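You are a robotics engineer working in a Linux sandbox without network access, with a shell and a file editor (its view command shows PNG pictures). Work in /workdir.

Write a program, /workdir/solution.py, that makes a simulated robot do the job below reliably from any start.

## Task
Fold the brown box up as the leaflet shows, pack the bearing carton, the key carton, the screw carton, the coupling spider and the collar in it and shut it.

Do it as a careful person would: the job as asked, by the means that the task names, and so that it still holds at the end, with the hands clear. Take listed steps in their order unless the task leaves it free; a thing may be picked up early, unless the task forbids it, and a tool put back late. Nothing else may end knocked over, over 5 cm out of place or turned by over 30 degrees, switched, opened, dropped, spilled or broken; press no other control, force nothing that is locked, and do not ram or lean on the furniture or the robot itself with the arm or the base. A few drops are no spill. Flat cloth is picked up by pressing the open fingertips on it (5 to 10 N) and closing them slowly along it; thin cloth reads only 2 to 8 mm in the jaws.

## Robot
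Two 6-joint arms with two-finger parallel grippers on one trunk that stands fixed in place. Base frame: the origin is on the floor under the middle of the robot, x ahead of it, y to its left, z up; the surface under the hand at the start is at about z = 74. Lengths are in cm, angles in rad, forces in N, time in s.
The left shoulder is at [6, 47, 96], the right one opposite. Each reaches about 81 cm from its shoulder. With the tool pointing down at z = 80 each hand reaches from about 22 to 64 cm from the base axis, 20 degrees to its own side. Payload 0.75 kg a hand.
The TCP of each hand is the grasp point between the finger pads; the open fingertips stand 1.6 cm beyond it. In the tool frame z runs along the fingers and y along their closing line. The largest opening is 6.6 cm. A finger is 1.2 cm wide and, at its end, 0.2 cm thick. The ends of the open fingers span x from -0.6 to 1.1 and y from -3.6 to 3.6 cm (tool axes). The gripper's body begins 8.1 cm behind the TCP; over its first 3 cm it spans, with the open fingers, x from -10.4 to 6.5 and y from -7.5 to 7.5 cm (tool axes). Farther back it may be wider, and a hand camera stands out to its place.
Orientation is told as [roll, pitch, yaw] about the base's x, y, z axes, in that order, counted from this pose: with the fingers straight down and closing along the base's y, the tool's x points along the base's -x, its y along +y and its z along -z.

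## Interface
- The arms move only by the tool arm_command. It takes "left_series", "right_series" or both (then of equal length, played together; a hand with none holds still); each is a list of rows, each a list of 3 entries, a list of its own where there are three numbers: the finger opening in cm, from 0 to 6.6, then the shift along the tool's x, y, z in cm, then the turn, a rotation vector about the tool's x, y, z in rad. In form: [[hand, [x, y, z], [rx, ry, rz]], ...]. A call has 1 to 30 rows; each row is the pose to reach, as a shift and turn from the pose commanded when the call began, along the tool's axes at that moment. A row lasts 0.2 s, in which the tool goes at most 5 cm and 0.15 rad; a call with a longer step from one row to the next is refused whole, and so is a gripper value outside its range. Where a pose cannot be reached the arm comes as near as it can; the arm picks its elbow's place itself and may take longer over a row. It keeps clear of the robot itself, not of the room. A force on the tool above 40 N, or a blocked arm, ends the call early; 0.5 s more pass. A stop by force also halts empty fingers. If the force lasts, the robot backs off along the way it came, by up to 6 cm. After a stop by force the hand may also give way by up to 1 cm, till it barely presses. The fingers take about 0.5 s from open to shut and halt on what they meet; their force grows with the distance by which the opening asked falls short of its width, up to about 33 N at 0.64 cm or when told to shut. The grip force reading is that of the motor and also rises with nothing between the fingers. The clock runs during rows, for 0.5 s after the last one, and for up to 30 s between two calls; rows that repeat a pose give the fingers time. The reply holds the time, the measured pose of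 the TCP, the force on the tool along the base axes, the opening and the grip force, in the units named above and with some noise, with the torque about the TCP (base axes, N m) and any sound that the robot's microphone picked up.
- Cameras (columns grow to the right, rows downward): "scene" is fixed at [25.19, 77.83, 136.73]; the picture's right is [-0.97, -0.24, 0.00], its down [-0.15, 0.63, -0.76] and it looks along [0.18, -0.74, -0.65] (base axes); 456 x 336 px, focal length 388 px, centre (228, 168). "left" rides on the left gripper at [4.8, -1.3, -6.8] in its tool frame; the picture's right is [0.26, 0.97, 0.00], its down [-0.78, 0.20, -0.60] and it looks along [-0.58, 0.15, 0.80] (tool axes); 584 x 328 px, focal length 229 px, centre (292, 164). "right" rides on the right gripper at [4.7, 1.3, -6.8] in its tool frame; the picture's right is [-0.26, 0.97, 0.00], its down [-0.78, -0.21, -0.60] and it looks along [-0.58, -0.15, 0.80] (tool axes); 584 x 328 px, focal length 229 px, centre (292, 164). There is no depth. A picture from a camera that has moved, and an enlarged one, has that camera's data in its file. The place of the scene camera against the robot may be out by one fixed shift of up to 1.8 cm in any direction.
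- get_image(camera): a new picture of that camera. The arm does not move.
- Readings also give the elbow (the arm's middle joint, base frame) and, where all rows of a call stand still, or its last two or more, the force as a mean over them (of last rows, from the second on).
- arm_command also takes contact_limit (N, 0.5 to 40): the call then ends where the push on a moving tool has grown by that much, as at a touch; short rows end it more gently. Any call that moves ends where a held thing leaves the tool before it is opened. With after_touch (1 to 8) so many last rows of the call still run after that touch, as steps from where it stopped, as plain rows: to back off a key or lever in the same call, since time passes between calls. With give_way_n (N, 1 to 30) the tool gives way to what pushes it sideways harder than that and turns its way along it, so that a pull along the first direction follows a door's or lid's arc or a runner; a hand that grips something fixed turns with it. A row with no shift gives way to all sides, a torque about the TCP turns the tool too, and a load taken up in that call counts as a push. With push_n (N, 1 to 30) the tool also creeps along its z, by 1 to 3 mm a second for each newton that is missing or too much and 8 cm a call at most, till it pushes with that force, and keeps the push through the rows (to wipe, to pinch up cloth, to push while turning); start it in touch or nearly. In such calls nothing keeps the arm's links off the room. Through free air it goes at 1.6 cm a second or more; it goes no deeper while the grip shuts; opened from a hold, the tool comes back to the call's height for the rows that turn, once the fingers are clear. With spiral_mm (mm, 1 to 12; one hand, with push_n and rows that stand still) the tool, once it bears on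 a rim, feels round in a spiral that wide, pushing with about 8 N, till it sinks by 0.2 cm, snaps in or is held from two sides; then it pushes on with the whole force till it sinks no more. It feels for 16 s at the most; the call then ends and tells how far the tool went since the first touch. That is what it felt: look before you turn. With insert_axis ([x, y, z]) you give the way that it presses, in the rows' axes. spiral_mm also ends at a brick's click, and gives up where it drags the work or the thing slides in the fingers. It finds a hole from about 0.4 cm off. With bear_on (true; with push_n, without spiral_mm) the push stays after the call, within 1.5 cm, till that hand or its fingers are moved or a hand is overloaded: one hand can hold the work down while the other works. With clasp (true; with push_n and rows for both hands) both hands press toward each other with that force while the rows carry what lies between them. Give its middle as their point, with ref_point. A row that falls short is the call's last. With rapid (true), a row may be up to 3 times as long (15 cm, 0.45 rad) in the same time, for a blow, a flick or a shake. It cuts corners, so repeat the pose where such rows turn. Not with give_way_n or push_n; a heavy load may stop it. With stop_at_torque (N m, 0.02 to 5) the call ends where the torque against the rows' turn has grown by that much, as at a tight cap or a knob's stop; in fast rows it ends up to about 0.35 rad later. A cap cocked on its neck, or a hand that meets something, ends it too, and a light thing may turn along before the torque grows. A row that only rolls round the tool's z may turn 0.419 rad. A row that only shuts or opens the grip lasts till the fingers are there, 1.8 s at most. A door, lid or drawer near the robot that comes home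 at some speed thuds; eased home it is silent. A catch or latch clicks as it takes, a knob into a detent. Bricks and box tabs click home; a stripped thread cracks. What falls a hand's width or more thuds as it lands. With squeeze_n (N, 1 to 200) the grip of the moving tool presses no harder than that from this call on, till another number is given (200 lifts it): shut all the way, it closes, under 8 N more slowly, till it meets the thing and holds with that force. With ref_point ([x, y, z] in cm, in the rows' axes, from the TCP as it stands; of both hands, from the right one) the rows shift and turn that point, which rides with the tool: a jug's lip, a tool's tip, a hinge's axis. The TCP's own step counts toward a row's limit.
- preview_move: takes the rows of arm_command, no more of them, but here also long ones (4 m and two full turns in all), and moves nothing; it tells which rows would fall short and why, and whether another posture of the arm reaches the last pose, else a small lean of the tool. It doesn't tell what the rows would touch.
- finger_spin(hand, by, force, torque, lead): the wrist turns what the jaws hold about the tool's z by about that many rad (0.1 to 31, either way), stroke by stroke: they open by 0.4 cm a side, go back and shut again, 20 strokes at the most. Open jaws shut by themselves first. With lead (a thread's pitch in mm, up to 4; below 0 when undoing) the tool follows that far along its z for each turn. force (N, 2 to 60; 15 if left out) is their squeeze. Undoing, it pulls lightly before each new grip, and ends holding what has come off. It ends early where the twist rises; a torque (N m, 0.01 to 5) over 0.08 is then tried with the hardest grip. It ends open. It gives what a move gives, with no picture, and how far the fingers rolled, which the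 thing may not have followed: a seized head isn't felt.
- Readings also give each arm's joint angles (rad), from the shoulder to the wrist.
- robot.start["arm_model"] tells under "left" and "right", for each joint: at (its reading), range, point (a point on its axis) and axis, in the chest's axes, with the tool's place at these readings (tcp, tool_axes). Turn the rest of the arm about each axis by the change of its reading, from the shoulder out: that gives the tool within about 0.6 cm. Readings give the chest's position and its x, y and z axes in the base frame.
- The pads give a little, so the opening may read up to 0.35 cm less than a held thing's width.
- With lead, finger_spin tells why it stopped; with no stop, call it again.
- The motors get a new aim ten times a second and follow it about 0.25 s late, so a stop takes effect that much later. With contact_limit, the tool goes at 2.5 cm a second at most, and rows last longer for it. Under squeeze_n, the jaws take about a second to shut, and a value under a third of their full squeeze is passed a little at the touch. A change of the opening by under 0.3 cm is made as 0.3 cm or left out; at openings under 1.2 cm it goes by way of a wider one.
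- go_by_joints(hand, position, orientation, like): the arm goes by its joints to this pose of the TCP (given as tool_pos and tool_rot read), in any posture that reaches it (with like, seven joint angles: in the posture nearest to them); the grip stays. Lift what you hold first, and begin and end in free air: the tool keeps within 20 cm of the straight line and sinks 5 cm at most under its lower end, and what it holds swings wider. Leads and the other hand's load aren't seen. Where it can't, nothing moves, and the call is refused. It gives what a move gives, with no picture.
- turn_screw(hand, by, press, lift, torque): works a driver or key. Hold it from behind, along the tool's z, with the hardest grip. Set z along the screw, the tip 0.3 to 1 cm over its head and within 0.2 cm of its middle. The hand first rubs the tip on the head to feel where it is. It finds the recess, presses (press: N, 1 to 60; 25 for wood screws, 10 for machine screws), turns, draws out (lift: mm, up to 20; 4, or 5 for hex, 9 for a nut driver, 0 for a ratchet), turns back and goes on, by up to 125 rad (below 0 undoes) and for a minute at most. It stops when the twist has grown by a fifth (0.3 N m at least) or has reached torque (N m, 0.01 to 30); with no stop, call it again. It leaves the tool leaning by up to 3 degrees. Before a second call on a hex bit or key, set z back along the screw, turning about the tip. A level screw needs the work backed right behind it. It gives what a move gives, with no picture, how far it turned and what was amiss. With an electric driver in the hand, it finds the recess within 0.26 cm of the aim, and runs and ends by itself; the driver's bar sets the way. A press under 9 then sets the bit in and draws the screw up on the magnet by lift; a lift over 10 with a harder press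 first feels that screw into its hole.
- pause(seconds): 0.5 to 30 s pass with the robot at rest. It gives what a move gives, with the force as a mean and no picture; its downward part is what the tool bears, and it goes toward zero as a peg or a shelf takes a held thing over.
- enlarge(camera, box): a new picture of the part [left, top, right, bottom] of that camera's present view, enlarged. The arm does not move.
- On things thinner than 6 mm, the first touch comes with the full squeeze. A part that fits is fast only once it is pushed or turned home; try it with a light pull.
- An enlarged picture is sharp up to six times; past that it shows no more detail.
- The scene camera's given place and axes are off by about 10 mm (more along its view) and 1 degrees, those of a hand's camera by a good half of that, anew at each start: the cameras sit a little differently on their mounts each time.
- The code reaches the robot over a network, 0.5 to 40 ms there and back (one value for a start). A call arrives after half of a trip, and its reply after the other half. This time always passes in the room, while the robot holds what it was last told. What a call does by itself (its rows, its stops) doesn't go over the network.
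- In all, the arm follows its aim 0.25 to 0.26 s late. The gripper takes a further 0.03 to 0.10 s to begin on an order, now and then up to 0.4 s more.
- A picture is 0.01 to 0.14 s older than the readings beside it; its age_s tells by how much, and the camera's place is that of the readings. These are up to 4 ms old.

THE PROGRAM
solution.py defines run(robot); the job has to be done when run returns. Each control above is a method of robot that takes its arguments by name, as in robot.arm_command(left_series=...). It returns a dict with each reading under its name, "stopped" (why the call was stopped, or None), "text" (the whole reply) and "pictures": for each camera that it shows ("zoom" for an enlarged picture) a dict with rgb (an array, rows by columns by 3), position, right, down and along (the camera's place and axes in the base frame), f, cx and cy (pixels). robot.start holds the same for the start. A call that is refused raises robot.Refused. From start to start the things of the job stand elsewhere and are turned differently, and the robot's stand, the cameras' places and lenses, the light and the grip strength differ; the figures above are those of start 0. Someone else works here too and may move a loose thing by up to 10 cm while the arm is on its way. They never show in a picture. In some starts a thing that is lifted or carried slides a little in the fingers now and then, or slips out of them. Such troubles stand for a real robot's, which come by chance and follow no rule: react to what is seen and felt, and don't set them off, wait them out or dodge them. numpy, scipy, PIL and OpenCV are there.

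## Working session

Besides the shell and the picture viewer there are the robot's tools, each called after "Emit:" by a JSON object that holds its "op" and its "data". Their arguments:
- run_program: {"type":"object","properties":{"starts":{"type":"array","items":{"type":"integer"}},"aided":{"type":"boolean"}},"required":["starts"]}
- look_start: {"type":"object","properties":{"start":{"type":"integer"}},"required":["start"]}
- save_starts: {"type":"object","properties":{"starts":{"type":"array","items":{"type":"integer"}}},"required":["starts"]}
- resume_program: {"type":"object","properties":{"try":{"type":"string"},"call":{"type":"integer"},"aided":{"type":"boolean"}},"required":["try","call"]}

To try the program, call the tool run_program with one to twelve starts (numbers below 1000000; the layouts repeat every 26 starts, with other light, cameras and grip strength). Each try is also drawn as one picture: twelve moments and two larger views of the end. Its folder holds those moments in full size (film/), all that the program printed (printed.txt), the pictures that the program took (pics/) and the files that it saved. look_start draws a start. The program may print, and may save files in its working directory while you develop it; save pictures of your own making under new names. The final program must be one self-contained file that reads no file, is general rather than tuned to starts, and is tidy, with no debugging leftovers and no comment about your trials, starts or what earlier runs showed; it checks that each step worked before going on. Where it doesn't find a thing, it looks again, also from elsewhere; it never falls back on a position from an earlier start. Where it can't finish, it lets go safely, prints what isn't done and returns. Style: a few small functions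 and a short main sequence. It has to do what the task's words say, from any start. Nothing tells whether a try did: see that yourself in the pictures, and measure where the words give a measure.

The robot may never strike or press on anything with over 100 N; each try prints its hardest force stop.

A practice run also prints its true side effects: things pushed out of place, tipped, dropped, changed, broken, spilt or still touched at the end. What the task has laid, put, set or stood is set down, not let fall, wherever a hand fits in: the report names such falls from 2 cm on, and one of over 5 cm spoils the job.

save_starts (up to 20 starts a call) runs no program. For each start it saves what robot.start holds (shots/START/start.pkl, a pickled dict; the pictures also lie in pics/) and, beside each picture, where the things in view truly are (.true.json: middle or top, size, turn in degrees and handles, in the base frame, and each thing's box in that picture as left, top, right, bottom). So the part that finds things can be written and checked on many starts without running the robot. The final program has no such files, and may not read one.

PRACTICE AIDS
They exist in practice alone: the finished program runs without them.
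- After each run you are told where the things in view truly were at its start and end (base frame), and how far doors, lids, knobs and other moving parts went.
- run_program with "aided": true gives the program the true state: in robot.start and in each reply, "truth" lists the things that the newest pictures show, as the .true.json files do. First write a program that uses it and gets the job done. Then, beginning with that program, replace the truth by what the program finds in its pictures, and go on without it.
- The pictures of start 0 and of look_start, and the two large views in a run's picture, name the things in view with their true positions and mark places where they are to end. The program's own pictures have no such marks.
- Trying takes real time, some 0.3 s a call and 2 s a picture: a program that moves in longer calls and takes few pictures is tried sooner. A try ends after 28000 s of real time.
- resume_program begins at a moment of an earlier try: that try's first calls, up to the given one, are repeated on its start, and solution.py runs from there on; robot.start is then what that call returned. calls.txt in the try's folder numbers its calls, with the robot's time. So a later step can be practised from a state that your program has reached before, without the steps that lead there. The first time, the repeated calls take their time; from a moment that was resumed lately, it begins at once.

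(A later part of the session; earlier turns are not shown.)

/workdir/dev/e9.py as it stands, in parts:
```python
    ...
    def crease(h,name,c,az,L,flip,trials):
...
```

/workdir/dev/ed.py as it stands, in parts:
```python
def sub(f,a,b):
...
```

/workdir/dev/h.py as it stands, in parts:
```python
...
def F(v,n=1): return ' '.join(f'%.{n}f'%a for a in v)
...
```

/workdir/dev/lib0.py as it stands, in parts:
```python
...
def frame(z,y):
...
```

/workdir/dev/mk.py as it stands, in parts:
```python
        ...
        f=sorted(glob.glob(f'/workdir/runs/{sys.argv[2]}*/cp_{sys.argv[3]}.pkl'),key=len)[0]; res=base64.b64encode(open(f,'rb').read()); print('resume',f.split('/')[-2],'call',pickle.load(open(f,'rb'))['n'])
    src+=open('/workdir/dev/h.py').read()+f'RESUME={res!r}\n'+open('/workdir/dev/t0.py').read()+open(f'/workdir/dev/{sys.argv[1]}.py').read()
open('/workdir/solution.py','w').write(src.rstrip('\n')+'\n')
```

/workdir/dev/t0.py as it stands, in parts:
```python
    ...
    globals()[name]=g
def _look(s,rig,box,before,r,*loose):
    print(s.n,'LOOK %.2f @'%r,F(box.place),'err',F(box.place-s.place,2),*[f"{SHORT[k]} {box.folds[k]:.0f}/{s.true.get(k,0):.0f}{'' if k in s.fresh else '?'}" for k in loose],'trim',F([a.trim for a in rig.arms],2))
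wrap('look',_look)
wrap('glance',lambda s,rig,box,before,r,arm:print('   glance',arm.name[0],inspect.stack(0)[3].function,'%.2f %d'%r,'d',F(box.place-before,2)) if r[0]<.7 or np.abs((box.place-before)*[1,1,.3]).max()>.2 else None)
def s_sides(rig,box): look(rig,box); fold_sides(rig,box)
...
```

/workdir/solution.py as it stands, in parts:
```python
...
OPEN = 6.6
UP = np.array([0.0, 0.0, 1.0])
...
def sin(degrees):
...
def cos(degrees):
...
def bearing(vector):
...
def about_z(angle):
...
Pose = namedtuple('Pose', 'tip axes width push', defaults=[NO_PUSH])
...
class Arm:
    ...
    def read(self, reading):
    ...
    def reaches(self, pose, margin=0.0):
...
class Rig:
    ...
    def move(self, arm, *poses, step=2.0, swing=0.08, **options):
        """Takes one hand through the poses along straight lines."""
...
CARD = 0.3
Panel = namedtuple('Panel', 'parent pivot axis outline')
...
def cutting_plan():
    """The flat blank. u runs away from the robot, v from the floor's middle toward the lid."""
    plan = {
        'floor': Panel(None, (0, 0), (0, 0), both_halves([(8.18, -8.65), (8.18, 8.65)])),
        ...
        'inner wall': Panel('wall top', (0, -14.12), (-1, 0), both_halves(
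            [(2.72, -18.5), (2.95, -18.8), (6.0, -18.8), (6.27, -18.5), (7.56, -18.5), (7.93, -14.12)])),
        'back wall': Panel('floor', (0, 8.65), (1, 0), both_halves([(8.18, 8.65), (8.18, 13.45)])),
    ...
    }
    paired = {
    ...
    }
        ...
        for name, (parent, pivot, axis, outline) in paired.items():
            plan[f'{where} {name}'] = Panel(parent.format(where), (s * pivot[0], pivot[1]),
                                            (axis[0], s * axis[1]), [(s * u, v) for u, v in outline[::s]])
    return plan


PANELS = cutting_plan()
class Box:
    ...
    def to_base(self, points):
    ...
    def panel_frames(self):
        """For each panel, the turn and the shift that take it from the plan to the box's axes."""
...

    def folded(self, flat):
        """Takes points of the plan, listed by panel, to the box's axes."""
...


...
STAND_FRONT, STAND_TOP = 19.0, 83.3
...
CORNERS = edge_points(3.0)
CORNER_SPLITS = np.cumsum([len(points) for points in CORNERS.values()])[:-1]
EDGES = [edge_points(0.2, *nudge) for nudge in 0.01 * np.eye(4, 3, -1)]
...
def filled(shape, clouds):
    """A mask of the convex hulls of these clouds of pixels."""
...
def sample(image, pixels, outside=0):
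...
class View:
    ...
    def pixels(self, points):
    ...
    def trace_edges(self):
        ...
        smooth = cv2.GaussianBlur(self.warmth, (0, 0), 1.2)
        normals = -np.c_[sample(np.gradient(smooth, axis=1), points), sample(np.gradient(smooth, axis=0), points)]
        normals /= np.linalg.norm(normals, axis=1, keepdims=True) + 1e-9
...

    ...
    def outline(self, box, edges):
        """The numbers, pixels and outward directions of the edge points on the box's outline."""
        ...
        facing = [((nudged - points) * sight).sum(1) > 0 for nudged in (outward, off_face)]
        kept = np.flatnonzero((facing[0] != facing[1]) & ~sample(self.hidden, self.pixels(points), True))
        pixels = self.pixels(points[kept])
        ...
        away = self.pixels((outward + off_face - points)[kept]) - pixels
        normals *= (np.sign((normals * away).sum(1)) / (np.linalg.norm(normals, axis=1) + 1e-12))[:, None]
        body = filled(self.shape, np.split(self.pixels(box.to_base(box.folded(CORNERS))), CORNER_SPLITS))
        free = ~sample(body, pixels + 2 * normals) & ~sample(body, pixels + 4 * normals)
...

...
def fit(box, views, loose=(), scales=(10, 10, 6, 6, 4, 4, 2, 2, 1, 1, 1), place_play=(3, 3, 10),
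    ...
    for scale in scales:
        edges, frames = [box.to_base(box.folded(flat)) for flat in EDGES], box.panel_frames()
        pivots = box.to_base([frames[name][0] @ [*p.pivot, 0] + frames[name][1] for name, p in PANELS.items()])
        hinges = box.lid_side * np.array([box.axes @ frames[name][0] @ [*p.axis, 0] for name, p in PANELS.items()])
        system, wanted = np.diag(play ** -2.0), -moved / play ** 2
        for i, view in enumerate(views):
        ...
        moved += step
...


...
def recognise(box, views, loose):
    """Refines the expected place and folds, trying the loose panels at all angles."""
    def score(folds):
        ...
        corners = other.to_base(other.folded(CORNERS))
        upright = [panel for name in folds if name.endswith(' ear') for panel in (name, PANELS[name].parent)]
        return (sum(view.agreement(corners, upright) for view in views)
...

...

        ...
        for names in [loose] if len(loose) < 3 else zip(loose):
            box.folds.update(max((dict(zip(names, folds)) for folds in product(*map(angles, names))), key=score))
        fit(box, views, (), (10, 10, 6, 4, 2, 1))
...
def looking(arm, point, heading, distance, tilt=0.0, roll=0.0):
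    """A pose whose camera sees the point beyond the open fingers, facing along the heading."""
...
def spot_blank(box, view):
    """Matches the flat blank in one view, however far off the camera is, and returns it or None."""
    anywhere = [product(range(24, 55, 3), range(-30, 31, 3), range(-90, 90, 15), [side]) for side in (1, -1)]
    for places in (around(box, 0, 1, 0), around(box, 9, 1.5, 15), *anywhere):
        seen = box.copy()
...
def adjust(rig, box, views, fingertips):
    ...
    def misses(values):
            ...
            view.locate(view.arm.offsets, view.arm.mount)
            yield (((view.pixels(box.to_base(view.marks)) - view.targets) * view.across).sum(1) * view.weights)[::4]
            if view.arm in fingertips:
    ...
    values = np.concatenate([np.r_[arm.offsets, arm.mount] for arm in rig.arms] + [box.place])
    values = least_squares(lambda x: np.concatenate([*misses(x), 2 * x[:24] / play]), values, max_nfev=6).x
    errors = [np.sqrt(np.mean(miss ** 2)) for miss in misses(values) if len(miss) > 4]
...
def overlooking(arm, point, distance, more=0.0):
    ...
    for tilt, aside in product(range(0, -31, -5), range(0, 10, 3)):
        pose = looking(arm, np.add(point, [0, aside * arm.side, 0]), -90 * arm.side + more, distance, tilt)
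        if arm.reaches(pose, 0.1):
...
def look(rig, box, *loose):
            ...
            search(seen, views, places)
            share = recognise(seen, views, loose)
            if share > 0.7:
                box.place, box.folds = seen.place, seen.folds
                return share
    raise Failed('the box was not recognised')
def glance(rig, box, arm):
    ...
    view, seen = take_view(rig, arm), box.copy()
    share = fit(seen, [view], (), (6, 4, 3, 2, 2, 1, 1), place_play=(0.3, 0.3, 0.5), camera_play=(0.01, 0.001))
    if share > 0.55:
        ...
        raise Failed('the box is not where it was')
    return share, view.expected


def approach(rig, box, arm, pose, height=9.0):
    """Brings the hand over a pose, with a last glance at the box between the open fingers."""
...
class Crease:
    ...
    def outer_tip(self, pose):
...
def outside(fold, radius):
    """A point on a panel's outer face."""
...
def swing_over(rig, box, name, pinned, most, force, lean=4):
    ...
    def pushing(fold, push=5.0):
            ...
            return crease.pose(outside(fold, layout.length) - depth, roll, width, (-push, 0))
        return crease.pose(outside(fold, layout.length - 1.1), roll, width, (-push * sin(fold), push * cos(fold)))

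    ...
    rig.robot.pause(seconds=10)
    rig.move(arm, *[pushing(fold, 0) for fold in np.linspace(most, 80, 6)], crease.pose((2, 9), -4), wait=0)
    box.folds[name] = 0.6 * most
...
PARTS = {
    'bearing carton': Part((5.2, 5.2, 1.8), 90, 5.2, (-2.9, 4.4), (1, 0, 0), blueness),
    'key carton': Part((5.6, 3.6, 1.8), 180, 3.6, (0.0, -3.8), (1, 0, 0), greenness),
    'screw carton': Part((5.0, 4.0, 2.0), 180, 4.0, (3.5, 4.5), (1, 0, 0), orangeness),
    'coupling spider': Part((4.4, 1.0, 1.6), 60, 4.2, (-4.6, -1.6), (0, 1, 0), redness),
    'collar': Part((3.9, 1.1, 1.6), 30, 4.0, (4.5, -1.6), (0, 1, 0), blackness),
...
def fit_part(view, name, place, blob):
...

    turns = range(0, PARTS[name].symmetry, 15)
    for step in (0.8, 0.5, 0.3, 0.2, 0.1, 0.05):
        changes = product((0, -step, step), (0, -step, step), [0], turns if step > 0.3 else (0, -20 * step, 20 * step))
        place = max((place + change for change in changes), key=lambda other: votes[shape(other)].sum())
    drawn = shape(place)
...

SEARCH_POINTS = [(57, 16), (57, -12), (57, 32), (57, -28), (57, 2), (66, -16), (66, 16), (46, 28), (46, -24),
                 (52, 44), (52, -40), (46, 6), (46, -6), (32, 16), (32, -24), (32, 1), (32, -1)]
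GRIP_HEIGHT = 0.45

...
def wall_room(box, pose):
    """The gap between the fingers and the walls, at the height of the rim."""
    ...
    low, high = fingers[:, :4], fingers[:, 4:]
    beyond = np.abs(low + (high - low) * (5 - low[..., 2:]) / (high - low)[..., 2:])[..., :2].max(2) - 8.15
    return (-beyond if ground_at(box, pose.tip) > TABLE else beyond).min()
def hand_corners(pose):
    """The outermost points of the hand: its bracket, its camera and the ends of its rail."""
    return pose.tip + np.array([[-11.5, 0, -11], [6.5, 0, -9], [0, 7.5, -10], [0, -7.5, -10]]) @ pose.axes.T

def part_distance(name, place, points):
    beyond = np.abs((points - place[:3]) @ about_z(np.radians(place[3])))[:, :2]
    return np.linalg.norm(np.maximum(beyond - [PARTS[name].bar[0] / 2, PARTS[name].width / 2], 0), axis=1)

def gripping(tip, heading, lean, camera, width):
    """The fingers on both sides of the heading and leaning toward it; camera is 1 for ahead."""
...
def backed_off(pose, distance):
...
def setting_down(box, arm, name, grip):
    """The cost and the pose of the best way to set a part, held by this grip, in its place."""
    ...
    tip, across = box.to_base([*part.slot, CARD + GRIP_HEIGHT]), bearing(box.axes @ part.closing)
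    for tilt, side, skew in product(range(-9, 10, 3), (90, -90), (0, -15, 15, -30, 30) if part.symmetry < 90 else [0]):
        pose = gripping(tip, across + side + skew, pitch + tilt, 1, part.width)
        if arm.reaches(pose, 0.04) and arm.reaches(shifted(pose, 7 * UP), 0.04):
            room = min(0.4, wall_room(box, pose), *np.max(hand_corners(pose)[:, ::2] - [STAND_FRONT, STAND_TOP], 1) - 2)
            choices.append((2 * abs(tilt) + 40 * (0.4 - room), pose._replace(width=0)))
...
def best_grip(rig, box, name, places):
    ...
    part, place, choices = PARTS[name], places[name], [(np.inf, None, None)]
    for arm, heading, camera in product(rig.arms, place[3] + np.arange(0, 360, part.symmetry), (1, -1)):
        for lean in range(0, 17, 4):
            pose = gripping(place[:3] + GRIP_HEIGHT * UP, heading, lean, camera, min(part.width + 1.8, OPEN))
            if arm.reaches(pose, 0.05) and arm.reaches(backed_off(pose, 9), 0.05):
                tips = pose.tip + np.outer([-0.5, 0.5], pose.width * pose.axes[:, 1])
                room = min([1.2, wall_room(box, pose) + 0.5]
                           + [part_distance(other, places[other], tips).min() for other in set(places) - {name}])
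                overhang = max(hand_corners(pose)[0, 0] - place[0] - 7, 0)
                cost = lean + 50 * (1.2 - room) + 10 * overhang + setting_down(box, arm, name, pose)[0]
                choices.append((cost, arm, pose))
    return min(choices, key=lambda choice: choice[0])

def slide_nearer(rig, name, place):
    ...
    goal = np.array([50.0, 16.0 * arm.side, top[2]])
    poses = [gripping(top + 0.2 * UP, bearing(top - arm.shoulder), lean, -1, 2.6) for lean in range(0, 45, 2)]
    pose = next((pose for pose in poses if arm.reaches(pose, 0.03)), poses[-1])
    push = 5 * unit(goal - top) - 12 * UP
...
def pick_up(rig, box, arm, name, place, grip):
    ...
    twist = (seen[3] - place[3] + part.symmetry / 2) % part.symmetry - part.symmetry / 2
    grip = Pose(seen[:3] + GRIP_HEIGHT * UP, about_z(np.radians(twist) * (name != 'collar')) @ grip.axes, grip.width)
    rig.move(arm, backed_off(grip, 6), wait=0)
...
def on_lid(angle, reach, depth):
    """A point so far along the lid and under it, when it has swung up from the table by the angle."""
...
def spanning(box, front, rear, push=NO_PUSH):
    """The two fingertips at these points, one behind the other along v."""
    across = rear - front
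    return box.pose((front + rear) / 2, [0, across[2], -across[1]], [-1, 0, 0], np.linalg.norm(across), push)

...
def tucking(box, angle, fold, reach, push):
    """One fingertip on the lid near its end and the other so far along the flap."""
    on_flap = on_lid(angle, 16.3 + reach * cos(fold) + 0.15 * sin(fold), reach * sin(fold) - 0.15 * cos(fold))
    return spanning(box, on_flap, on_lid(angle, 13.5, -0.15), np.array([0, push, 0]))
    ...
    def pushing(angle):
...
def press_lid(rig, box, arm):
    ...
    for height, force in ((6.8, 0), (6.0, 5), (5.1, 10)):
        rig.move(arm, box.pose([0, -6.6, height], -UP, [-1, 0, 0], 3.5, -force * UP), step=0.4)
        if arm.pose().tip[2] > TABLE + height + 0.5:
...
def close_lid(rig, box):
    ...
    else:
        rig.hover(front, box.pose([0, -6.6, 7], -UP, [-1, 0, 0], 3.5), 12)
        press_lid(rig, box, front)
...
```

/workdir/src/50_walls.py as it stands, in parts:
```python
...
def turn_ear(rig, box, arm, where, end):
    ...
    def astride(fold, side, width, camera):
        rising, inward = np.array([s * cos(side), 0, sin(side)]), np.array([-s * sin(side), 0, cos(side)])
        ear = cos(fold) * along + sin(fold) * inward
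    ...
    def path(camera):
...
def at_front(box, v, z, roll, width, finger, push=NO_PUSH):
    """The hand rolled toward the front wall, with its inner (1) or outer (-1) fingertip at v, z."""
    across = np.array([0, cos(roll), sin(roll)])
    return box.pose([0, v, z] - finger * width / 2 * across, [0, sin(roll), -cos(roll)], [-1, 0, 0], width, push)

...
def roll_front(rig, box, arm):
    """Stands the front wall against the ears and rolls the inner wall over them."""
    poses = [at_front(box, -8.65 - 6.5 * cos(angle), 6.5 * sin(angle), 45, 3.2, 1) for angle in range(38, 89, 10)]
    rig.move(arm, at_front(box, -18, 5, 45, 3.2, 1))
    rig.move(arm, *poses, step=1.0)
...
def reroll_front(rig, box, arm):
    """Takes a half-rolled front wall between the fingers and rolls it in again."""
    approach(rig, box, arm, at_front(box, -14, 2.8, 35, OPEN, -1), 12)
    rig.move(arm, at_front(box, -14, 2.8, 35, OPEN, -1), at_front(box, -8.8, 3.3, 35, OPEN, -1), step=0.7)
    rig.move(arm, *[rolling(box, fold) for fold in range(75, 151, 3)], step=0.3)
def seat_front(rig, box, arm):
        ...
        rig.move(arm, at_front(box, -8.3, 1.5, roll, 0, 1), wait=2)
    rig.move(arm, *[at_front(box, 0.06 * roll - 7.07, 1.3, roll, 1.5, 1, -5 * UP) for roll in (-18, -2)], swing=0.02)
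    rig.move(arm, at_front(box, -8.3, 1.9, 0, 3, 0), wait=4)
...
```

```bash
cd /workdir; python - <<'E'
import sys; sys.path.insert(0,'dev')
from ed import *
sub('20',"""            [(2.72, -18.5), (2.95, -18.8), (6.0, -18.8), (6.27, -18.5), (7.56, -18.5), (7.93, -14.12)])),""",
"""            [(2.72, -18.5), (2.95, -18.8), (6, -18.8), (6.27, -18.5), (7.56, -18.5), (7.93, -14.12)])),""")
sub('20',"""            plan[f'{where} {name}'] = Panel(parent.format(where), (s * pivot[0], pivot[1]),
                                            (axis[0], s * axis[1]), [(s * u, v) for u, v in outline[::s]])""",
"""            plan[f'{where} {name}'] = Panel(
                parent.format(where), (s * pivot[0], pivot[1]), (axis[0], s * axis[1]),
                [(s * u, v) for u, v in outline[::s]])""")
sub('20','''    def folded(self, flat):''','''    def hinges(self):
        """A point and the direction of each panel's hinge, in the base frame."""
        frames, pivots, lines = self.panel_frames(), [], []
        for name, panel in PANELS.items():
            axes, shift = frames[name]
            pivots.append(axes @ [*panel.pivot, 0] + shift)
            lines.append(self.axes @ axes @ [*panel.axis, 0])
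        return self.to_base(pivots), self.lid_side * np.array(lines)

    def folded(self, flat):''')
sub('30',"""        edges, frames = [box.to_base(box.folded(flat)) for flat in EDGES], box.panel_frames()
        pivots = box.to_base([frames[name][0] @ [*p.pivot, 0] + frames[name][1] for name, p in PANELS.items()])
        hinges = box.lid_side * np.array([box.axes @ frames[name][0] @ [*p.axis, 0] for name, p in PANELS.items()])
""","""        edges, (pivots, hinges) = [box.to_base(box.folded(flat)) for flat in EDGES], box.hinges()
""")
sub('30',"""        normals = -np.c_[sample(np.gradient(smooth, axis=1), points), sample(np.gradient(smooth, axis=0), points)]""",
"""        normals = -np.stack([sample(np.gradient(smooth, axis=axis), points) for axis in (1, 0)], 1)""")
sub('30',"""        kept = np.flatnonzero((facing[0] != facing[1]) & ~sample(self.hidden, self.pixels(points), True))""",
"""        hidden = sample(self.hidden, self.pixels(points), True)
        kept = np.flatnonzero((facing[0] != facing[1]) & ~hidden)""")
sub('30',"""        normals *= (np.sign((normals * away).sum(1)) / (np.linalg.norm(normals, axis=1) + 1e-12))[:, None]
        body = filled(self.shape, np.split(self.pixels(box.to_base(box.folded(CORNERS))), CORNER_SPLITS))""",
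"""        normals *= np.sign((normals * away).sum(1, keepdims=True))
        normals /= np.linalg.norm(normals, axis=1, keepdims=True) + 1e-12
        corners = self.pixels(box.to_base(box.folded(CORNERS)))
        body = filled(self.shape, np.split(corners, CORNER_SPLITS))""")
sub('30',"""        upright = [panel for name in folds if name.endswith(' ear') for panel in (name, PANELS[name].parent)]""",
"""        ears = [name for name in folds if name.endswith(' ear')]
        upright = ears + [PANELS[name].parent for name in ears]""")
sub('30',"""            box.folds.update(max((dict(zip(names, folds)) for folds in product(*map(angles, names))), key=score))""",
"""            choices = (dict(zip(names, folds)) for folds in product(*map(angles, names)))
            box.folds.update(max(choices, key=score))""")
sub('32',"""    anywhere = [product(range(24, 55, 3), range(-30, 31, 3), range(-90, 90, 15), [side]) for side in (1, -1)]""",
"""    anywhere = [product(range(24, 55, 3), range(-30, 31, 3), range(-90, 90, 15), [side])
                for side in (1, -1)]""")
sub('32',"""            yield (((view.pixels(box.to_base(view.marks)) - view.targets) * view.across).sum(1) * view.weights)[::4]""",
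"""            gaps = view.pixels(box.to_base(view.marks)) - view.targets
            yield ((gaps * view.across).sum(1) * view.weights)[::4]""")
sub('32',"""    values = least_squares(lambda x: np.concatenate([*misses(x), 2 * x[:24] / play]), values, max_nfev=6).x""",
"""    values = least_squares(lambda x: np.hstack([*misses(x), 2 * x[:24] / play]), values, max_nfev=6).x""")
sub('32',"""        pose = looking(arm, np.add(point, [0, aside * arm.side, 0]), -90 * arm.side + more, distance, tilt)""",
"""        target = np.add(point, [0, aside * arm.side, 0])
        pose = looking(arm, target, -90 * arm.side + more, distance, tilt)""")
sub('32',"""            share = recognise(seen, views, loose)
            if share > 0.7:
                box.place, box.folds = seen.place, seen.folds
                return share""","""            if recognise(seen, views, loose) > 0.7:
                box.place, box.folds = seen.place, seen.folds
                return""")
sub('32',"""    share = fit(seen, [view], (), (6, 4, 3, 2, 2, 1, 1), place_play=(0.3, 0.3, 0.5), camera_play=(0.01, 0.001))""",
"""    share = fit(seen, [view], scales=(6, 4, 3, 2, 2, 1, 1), place_play=(0.3, 0.3, 0.5),
                camera_play=(0.01, 0.001))""")
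sub('32',"""    return share, view.expected\n""","")
sub('40',"""        return crease.pose(outside(fold, layout.length - 1.1), roll, width, (-push * sin(fold), push * cos(fold)))""",
"""        square = -push * sin(fold), push * cos(fold)
        return crease.pose(outside(fold, layout.length - 1.1), roll, width, square)""")
sub('40',"""    rig.move(arm, *[pushing(fold, 0) for fold in np.linspace(most, 80, 6)], crease.pose((2, 9), -4), wait=0)""",
"""    easing = [pushing(fold, 0) for fold in np.linspace(most, 80, 6)]
    rig.move(arm, *easing, crease.pose((2, 9), -4), wait=0)""")
sub('50',"""        rising, inward = np.array([s * cos(side), 0, sin(side)]), np.array([-s * sin(side), 0, cos(side)])""",
"""        rising, inward = np.array([[s * cos(side), 0, sin(side)], [-s * sin(side), 0, cos(side)]])""")
sub('50',"""    across = np.array([0, cos(roll), sin(roll)])
    return box.pose([0, v, z] - finger * width / 2 * across, [0, sin(roll), -cos(roll)], [-1, 0, 0], width, push)""",
"""    tip = [0, v, z] - finger * width / 2 * np.array([0, cos(roll), sin(roll)])
    return box.pose(tip, [0, sin(roll), -cos(roll)], [-1, 0, 0], width, push)""")
sub('50',"""    poses = [at_front(box, -8.65 - 6.5 * cos(angle), 6.5 * sin(angle), 45, 3.2, 1) for angle in range(38, 89, 10)]""",
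"""    poses = [at_front(box, -8.65 - 6.5 * cos(angle), 6.5 * sin(angle), 45, 3.2, 1)
             for angle in range(38, 89, 10)]""")
sub('50',"""    approach(rig, box, arm, at_front(box, -14, 2.8, 35, OPEN, -1), 12)
    rig.move(arm, at_front(box, -14, 2.8, 35, OPEN, -1), at_front(box, -8.8, 3.3, 35, OPEN, -1), step=0.7)""",
"""    outer_tip = partial(at_front, box, roll=35, width=OPEN, finger=-1)
    approach(rig, box, arm, outer_tip(-14, 2.8), 12)
    rig.move(arm, outer_tip(-14, 2.8), outer_tip(-8.8, 3.3), step=0.7)""")
sub('50',"""    rig.move(arm, *[at_front(box, 0.06 * roll - 7.07, 1.3, roll, 1.5, 1, -5 * UP) for roll in (-18, -2)], swing=0.02)""",
"""    poses = [at_front(box, 0.06 * roll - 7.07, 1.3, roll, 1.5, 1, -5 * UP) for roll in (-18, -2)]
    rig.move(arm, *poses, swing=0.02)""")
sub('60',"""    turns = range(0, PARTS[name].symmetry, 15)
    for step in (0.8, 0.5, 0.3, 0.2, 0.1, 0.05):
        changes = product((0, -step, step), (0, -step, step), [0], turns if step > 0.3 else (0, -20 * step, 20 * step))""",
"""    for step in (0.8, 0.5, 0.3, 0.2, 0.1, 0.05):
        turns = range(0, PARTS[name].symmetry, 15) if step > 0.3 else (0, -20 * step, 20 * step)
        changes = product((0, -step, step), (0, -step, step), [0], turns)""")
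sub('70',"""SEARCH_POINTS = [(57, 16), (57, -12), (57, 32), (57, -28), (57, 2), (66, -16), (66, 16), (46, 28), (46, -24),
                 (52, 44),""","""SEARCH_POINTS = [(57, 16), (57, -12), (57, 32), (57, -28), (57, 2), (66, -16), (66, 16), (46, 28),
                 (46, -24), (52, 44),""")
sub('70',"(32, 1), (32, -1)]","(32, 1),\n                 (32, -1)]")
sub('70',"""    beyond = np.abs(low + (high - low) * (5 - low[..., 2:]) / (high - low)[..., 2:])[..., :2].max(2) - 8.15""",
"""    at_rim = low + (high - low) * (5 - low[..., 2:]) / (high - low)[..., 2:]
    beyond = np.abs(at_rim[..., :2]).max(2) - 8.15""")
sub('70',"""    return pose.tip + np.array([[-11.5, 0, -11], [6.5, 0, -9], [0, 7.5, -10], [0, -7.5, -10]]) @ pose.axes.T""",
"""    return pose.tip + [[-11.5, 0, -11], [6.5, 0, -9], [0, 7.5, -10], [0, -7.5, -10]] @ pose.axes.T""")
sub('70',"""    beyond = np.abs((points - place[:3]) @ about_z(np.radians(place[3])))[:, :2]
    return np.linalg.norm(np.maximum(beyond - [PARTS[name].bar[0] / 2, PARTS[name].width / 2], 0), axis=1)""",
'''    """How far these points are, seen from above, from a part."""
    offsets = np.abs((points - place[:3]) @ about_z(np.radians(place[3])))[:, :2]
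    beyond = offsets - [PARTS[name].bar[0] / 2, PARTS[name].width / 2]
    return np.linalg.norm(np.maximum(beyond, 0), axis=1)''')
sub('70',"""    for tilt, side, skew in product(range(-9, 10, 3), (90, -90), (0, -15, 15, -30, 30) if part.symmetry < 90 else [0]):""",
"""    skews = (0, -15, 15, -30, 30) if part.symmetry < 90 else [0]
    for tilt, side, skew in product(range(-9, 10, 3), (90, -90), skews):""")
sub('70',"""            room = min(0.4, wall_room(box, pose), *np.max(hand_corners(pose)[:, ::2] - [STAND_FRONT, STAND_TOP], 1) - 2)""",
"""            off_stand = np.max(hand_corners(pose)[:, ::2] - [STAND_FRONT, STAND_TOP], 1).min()
            room = min(0.4, wall_room(box, pose), off_stand - 2)""")
sub('70',"""    for arm, heading, camera in product(rig.arms, place[3] + np.arange(0, 360, part.symmetry), (1, -1)):
        for lean in range(0, 17, 4):
            pose = gripping(place[:3] + GRIP_HEIGHT * UP, heading, lean, camera, min(part.width + 1.8, OPEN))
            if arm.reaches(pose, 0.05) and arm.reaches(backed_off(pose, 9), 0.05):
                tips = pose.tip + np.outer([-0.5, 0.5], pose.width * pose.axes[:, 1])
                room = min([1.2, wall_room(box, pose) + 0.5]
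                           + [part_distance(other, places[other], tips).min() for other in set(places) - {name}])
                overhang = max(hand_corners(pose)[0, 0] - place[0] - 7, 0)
                cost = lean + 50 * (1.2 - room) + 10 * overhang + setting_down(box, arm, name, pose)[0]
                choices.append((cost, arm, pose))
""","""    headings, width = place[3] + np.arange(0, 360, part.symmetry), min(part.width + 1.8, OPEN)
    for arm, heading, camera, lean in product(rig.arms, headings, (1, -1), range(0, 17, 4)):
        pose = gripping(place[:3] + GRIP_HEIGHT * UP, heading, lean, camera, width)
        if arm.reaches(pose, 0.05) and arm.reaches(backed_off(pose, 9), 0.05):
            tips = pose.tip + np.outer([-0.5, 0.5], pose.width * pose.axes[:, 1])
            gaps = [part_distance(other, places[other], tips).min() for other in set(places) - {name}]
            room = min(1.2, wall_room(box, pose) + 0.5, *gaps)
            overhang = max(hand_corners(pose)[0, 0] - place[0] - 7, 0)
            cost = lean + 50 * (1.2 - room) + 10 * overhang + setting_down(box, arm, name, pose)[0]
            choices.append((cost, arm, pose))
""")
sub('70',"""    poses = [gripping(top + 0.2 * UP, bearing(top - arm.shoulder), lean, -1, 2.6) for lean in range(0, 45, 2)]""",
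"""    poses = [gripping(top + 0.2 * UP, bearing(top - arm.shoulder), lean, -1, 2.6)
             for lean in range(0, 45, 2)]""")
sub('70',"""    grip = Pose(seen[:3] + GRIP_HEIGHT * UP, about_z(np.radians(twist) * (name != 'collar')) @ grip.axes, grip.width)""",
"""    axes = grip.axes if name == 'collar' else about_z(np.radians(twist)) @ grip.axes
    grip = Pose(seen[:3] + GRIP_HEIGHT * UP, axes, grip.width)""")
sub('80',"""    across = rear - front
    return box.pose((front + rear) / 2, [0, across[2], -across[1]], [-1, 0, 0], np.linalg.norm(across), push)""",
"""    middle, across = (front + rear) / 2, rear - front
    return box.pose(middle, [0, across[2], -across[1]], [-1, 0, 0], np.linalg.norm(across), push)""")
sub('80',"""    on_flap = on_lid(angle, 16.3 + reach * cos(fold) + 0.15 * sin(fold), reach * sin(fold) - 0.15 * cos(fold))""",
"""    beyond, under = outside(fold, reach)
    on_flap = on_lid(angle, 16.3 + beyond, under - CARD / 2)""")
sub('80',"box.pose([0, -6.6, height]","box.pose([0, -6.35, height]")
sub('80',"box.pose([0, -6.6, 7]","box.pose([0, -6.35, 7]")
s=open('src/50_walls.py').read(); open('src/50_walls.py','w').write('\n\n'+s.lstrip('\n'))
# harness
sub('dev/t0.py',"""def _look(s,rig,box,before,r,*loose):
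""","""_fit=fit
def fit(box,views,*a,**k):
    global SHARE
    r=_fit(box,views,*a,**k); SHARE=r,views[0].expected; return r
def _look(s,rig,box,before,r,*loose):
    r=SHARE[0]
""")
sub('dev/t0.py',"'%.2f %d'%r,'d',F(box.place-before,2)) if r[0]<.7","'%.2f %d'%SHARE,'d',F(box.place-before,2)) if SHARE[0]<.7")
E
python dev/mk.py; awk 'length>104' solution.py; grep -n -B3 '^# ---' solution.py | grep -vE '^[0-9]+-$|^--' | cut -c1-70; python - <<'E'
import ast,re
s=open('/workdir/solution.py').read(); t=ast.parse(s)
names=[n.name for n in ast.walk(t) if isinstance(n,(ast.FunctionDef,ast.ClassDef))]+[x.id for n in t.body if isinstance(n,ast.Assign) for tt in n.targets for x in ast.walk(tt) if isinstance(x,ast.Name)]+[a.asname or a.name for n in t.body if isinstance(n,(ast.Import,ast.ImportFrom)) for a in n.names]
print('unused',[n for n in names if len(re.findall(r'\b'+n+r'\b',s))<2])
for f in ast.walk(t):
    if isinstance(f,ast.FunctionDef):
        st={x.id for x in ast.walk(f) if isinstance(x,ast.Name) and isinstance(x.ctx,ast.Store)}|{a.arg for a in f.args.args}; ld={x.id for x in ast.walk(f) if isinstance(x,ast.Name) and isinstance(x.ctx,ast.Load)}
        if st-ld-{'_','self'}: print(f.name,st-ld)
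print(len(s.split('\n')))
E
```

```text
62-    return turn([0, 0, angle])
65:# -----------------------------------------------------------------
282-        arm.trim += np.clip(lowest(arm.pose()) - lowest(pose), -0.
285:# ----------------------------------------------------------------
381-        return np.vstack([flat[name] @ frames[name][0].T + frames[
384:# ----------------------------------------------------------------
609-    return fit(box, views, loose, (4, 4, 3, 2, 2, 1, 1, 1))
612:# ----------------------------------------------------------------
801-        look(rig, box, *loose)
804:# ----------------------------------------------------------------
891-    bring(rig, box, 33, -5.5 if box.lid_side > 0 else 0, leeway)
894:# ----------------------------------------------------------------
1024-    fold_up(rig, box, 'flap', 54, [(pinned, most, 6, 20) for most
1027:# ---------------------------------------------------------------
1221-    fold_lid_edges(rig, box)
1224:# ---------------------------------------------------------------
1318-    return max(matches, key=lambda match: match[0])
1321:# ---------------------------------------------------------------
1531-    until(rig, box, 'pack the parts', all_in, step, tries=20)
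1534:# ---------------------------------------------------------------
1658-          partial(close_lid, rig, box), LID_HINGES)
1661:# ---------------------------------------------------------------
unused ['run']
blueness {'green'}
redness {'warmth', 'light'}
1675
```

```bash
cd /workdir; python dev/mk.py t7 090_start27 ears; timeout 560 python dev/mock.py 1 51.5 1300 2>&1 | tail -15 | cut -c1-170; python dev/mk.py; tail -20 solution.py; cp solution.py /tmp/final_v1.py
```

```text
resume 090_start27 call 363
call 393 ['seat_front', 'lock_front'] platform 12.5 hands 1.9 q5 1.08 body z 8.8 q2 0.74 key 52.8
clicks 10
CHECKPOINT front 411
CHECKPOINT back 485
CHECKPOINT wings 627
653 FETCH col r 54.1 -16.2 74.0 14.0 pitch 0 -> 0 cost 0
680 FETCH bea l 59.7 28.6 74.0 23.0 pitch 0 -> 0 cost 0
702 FETCH key l 55.7 20.0 74.0 0.0 pitch 12 -> 12 cost 0
725 SLIDE cou 56.9 -3.0 74.0 1.0
739 FETCH cou r 52.0 -14.9 74.0 -2.0 pitch 0 -> 0 cost 0
762 SLIDE scr 57.6 10.3 74.0 80.0
776 FETCH scr l 51.7 15.0 74.0 81.0 pitch 0 -> 0 cost 0
CHECKPOINT pack 795
call 802 ['hover', 'approach'] platform 2.3 hands 99.0 q5 0.93 body z 17.9 q2 0.31 key 12.6
CHECKPOINT lid 853
    until(rig, box, 'raise the back wall', lambda: lid_angle(box) > 14,
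          partial(raise_back, rig, box), LID_HINGES)
    until(rig, box, 'shut the lid', lambda: lid_angle(box) > 174 and box.folds['flap'] > 80,
          partial(close_lid, rig, box), LID_HINGES)


# ---------------------------------------------------------------------------------------- main

def run(robot):
    rig = Rig(robot)
    jobs = {'folding the box': fold_box, 'packing the parts': pack, 'shutting the lid': shut}
    try:
        box = calibrate(rig)
        look(rig, box)
        for job in list(jobs):
            jobs[job](rig, box)
            del jobs[job]
    except (Failed, robot.Refused) as trouble:
        let_go(rig)
        print(f'Gave up: {trouble}. Not done: {", ".join(jobs)}.')
```

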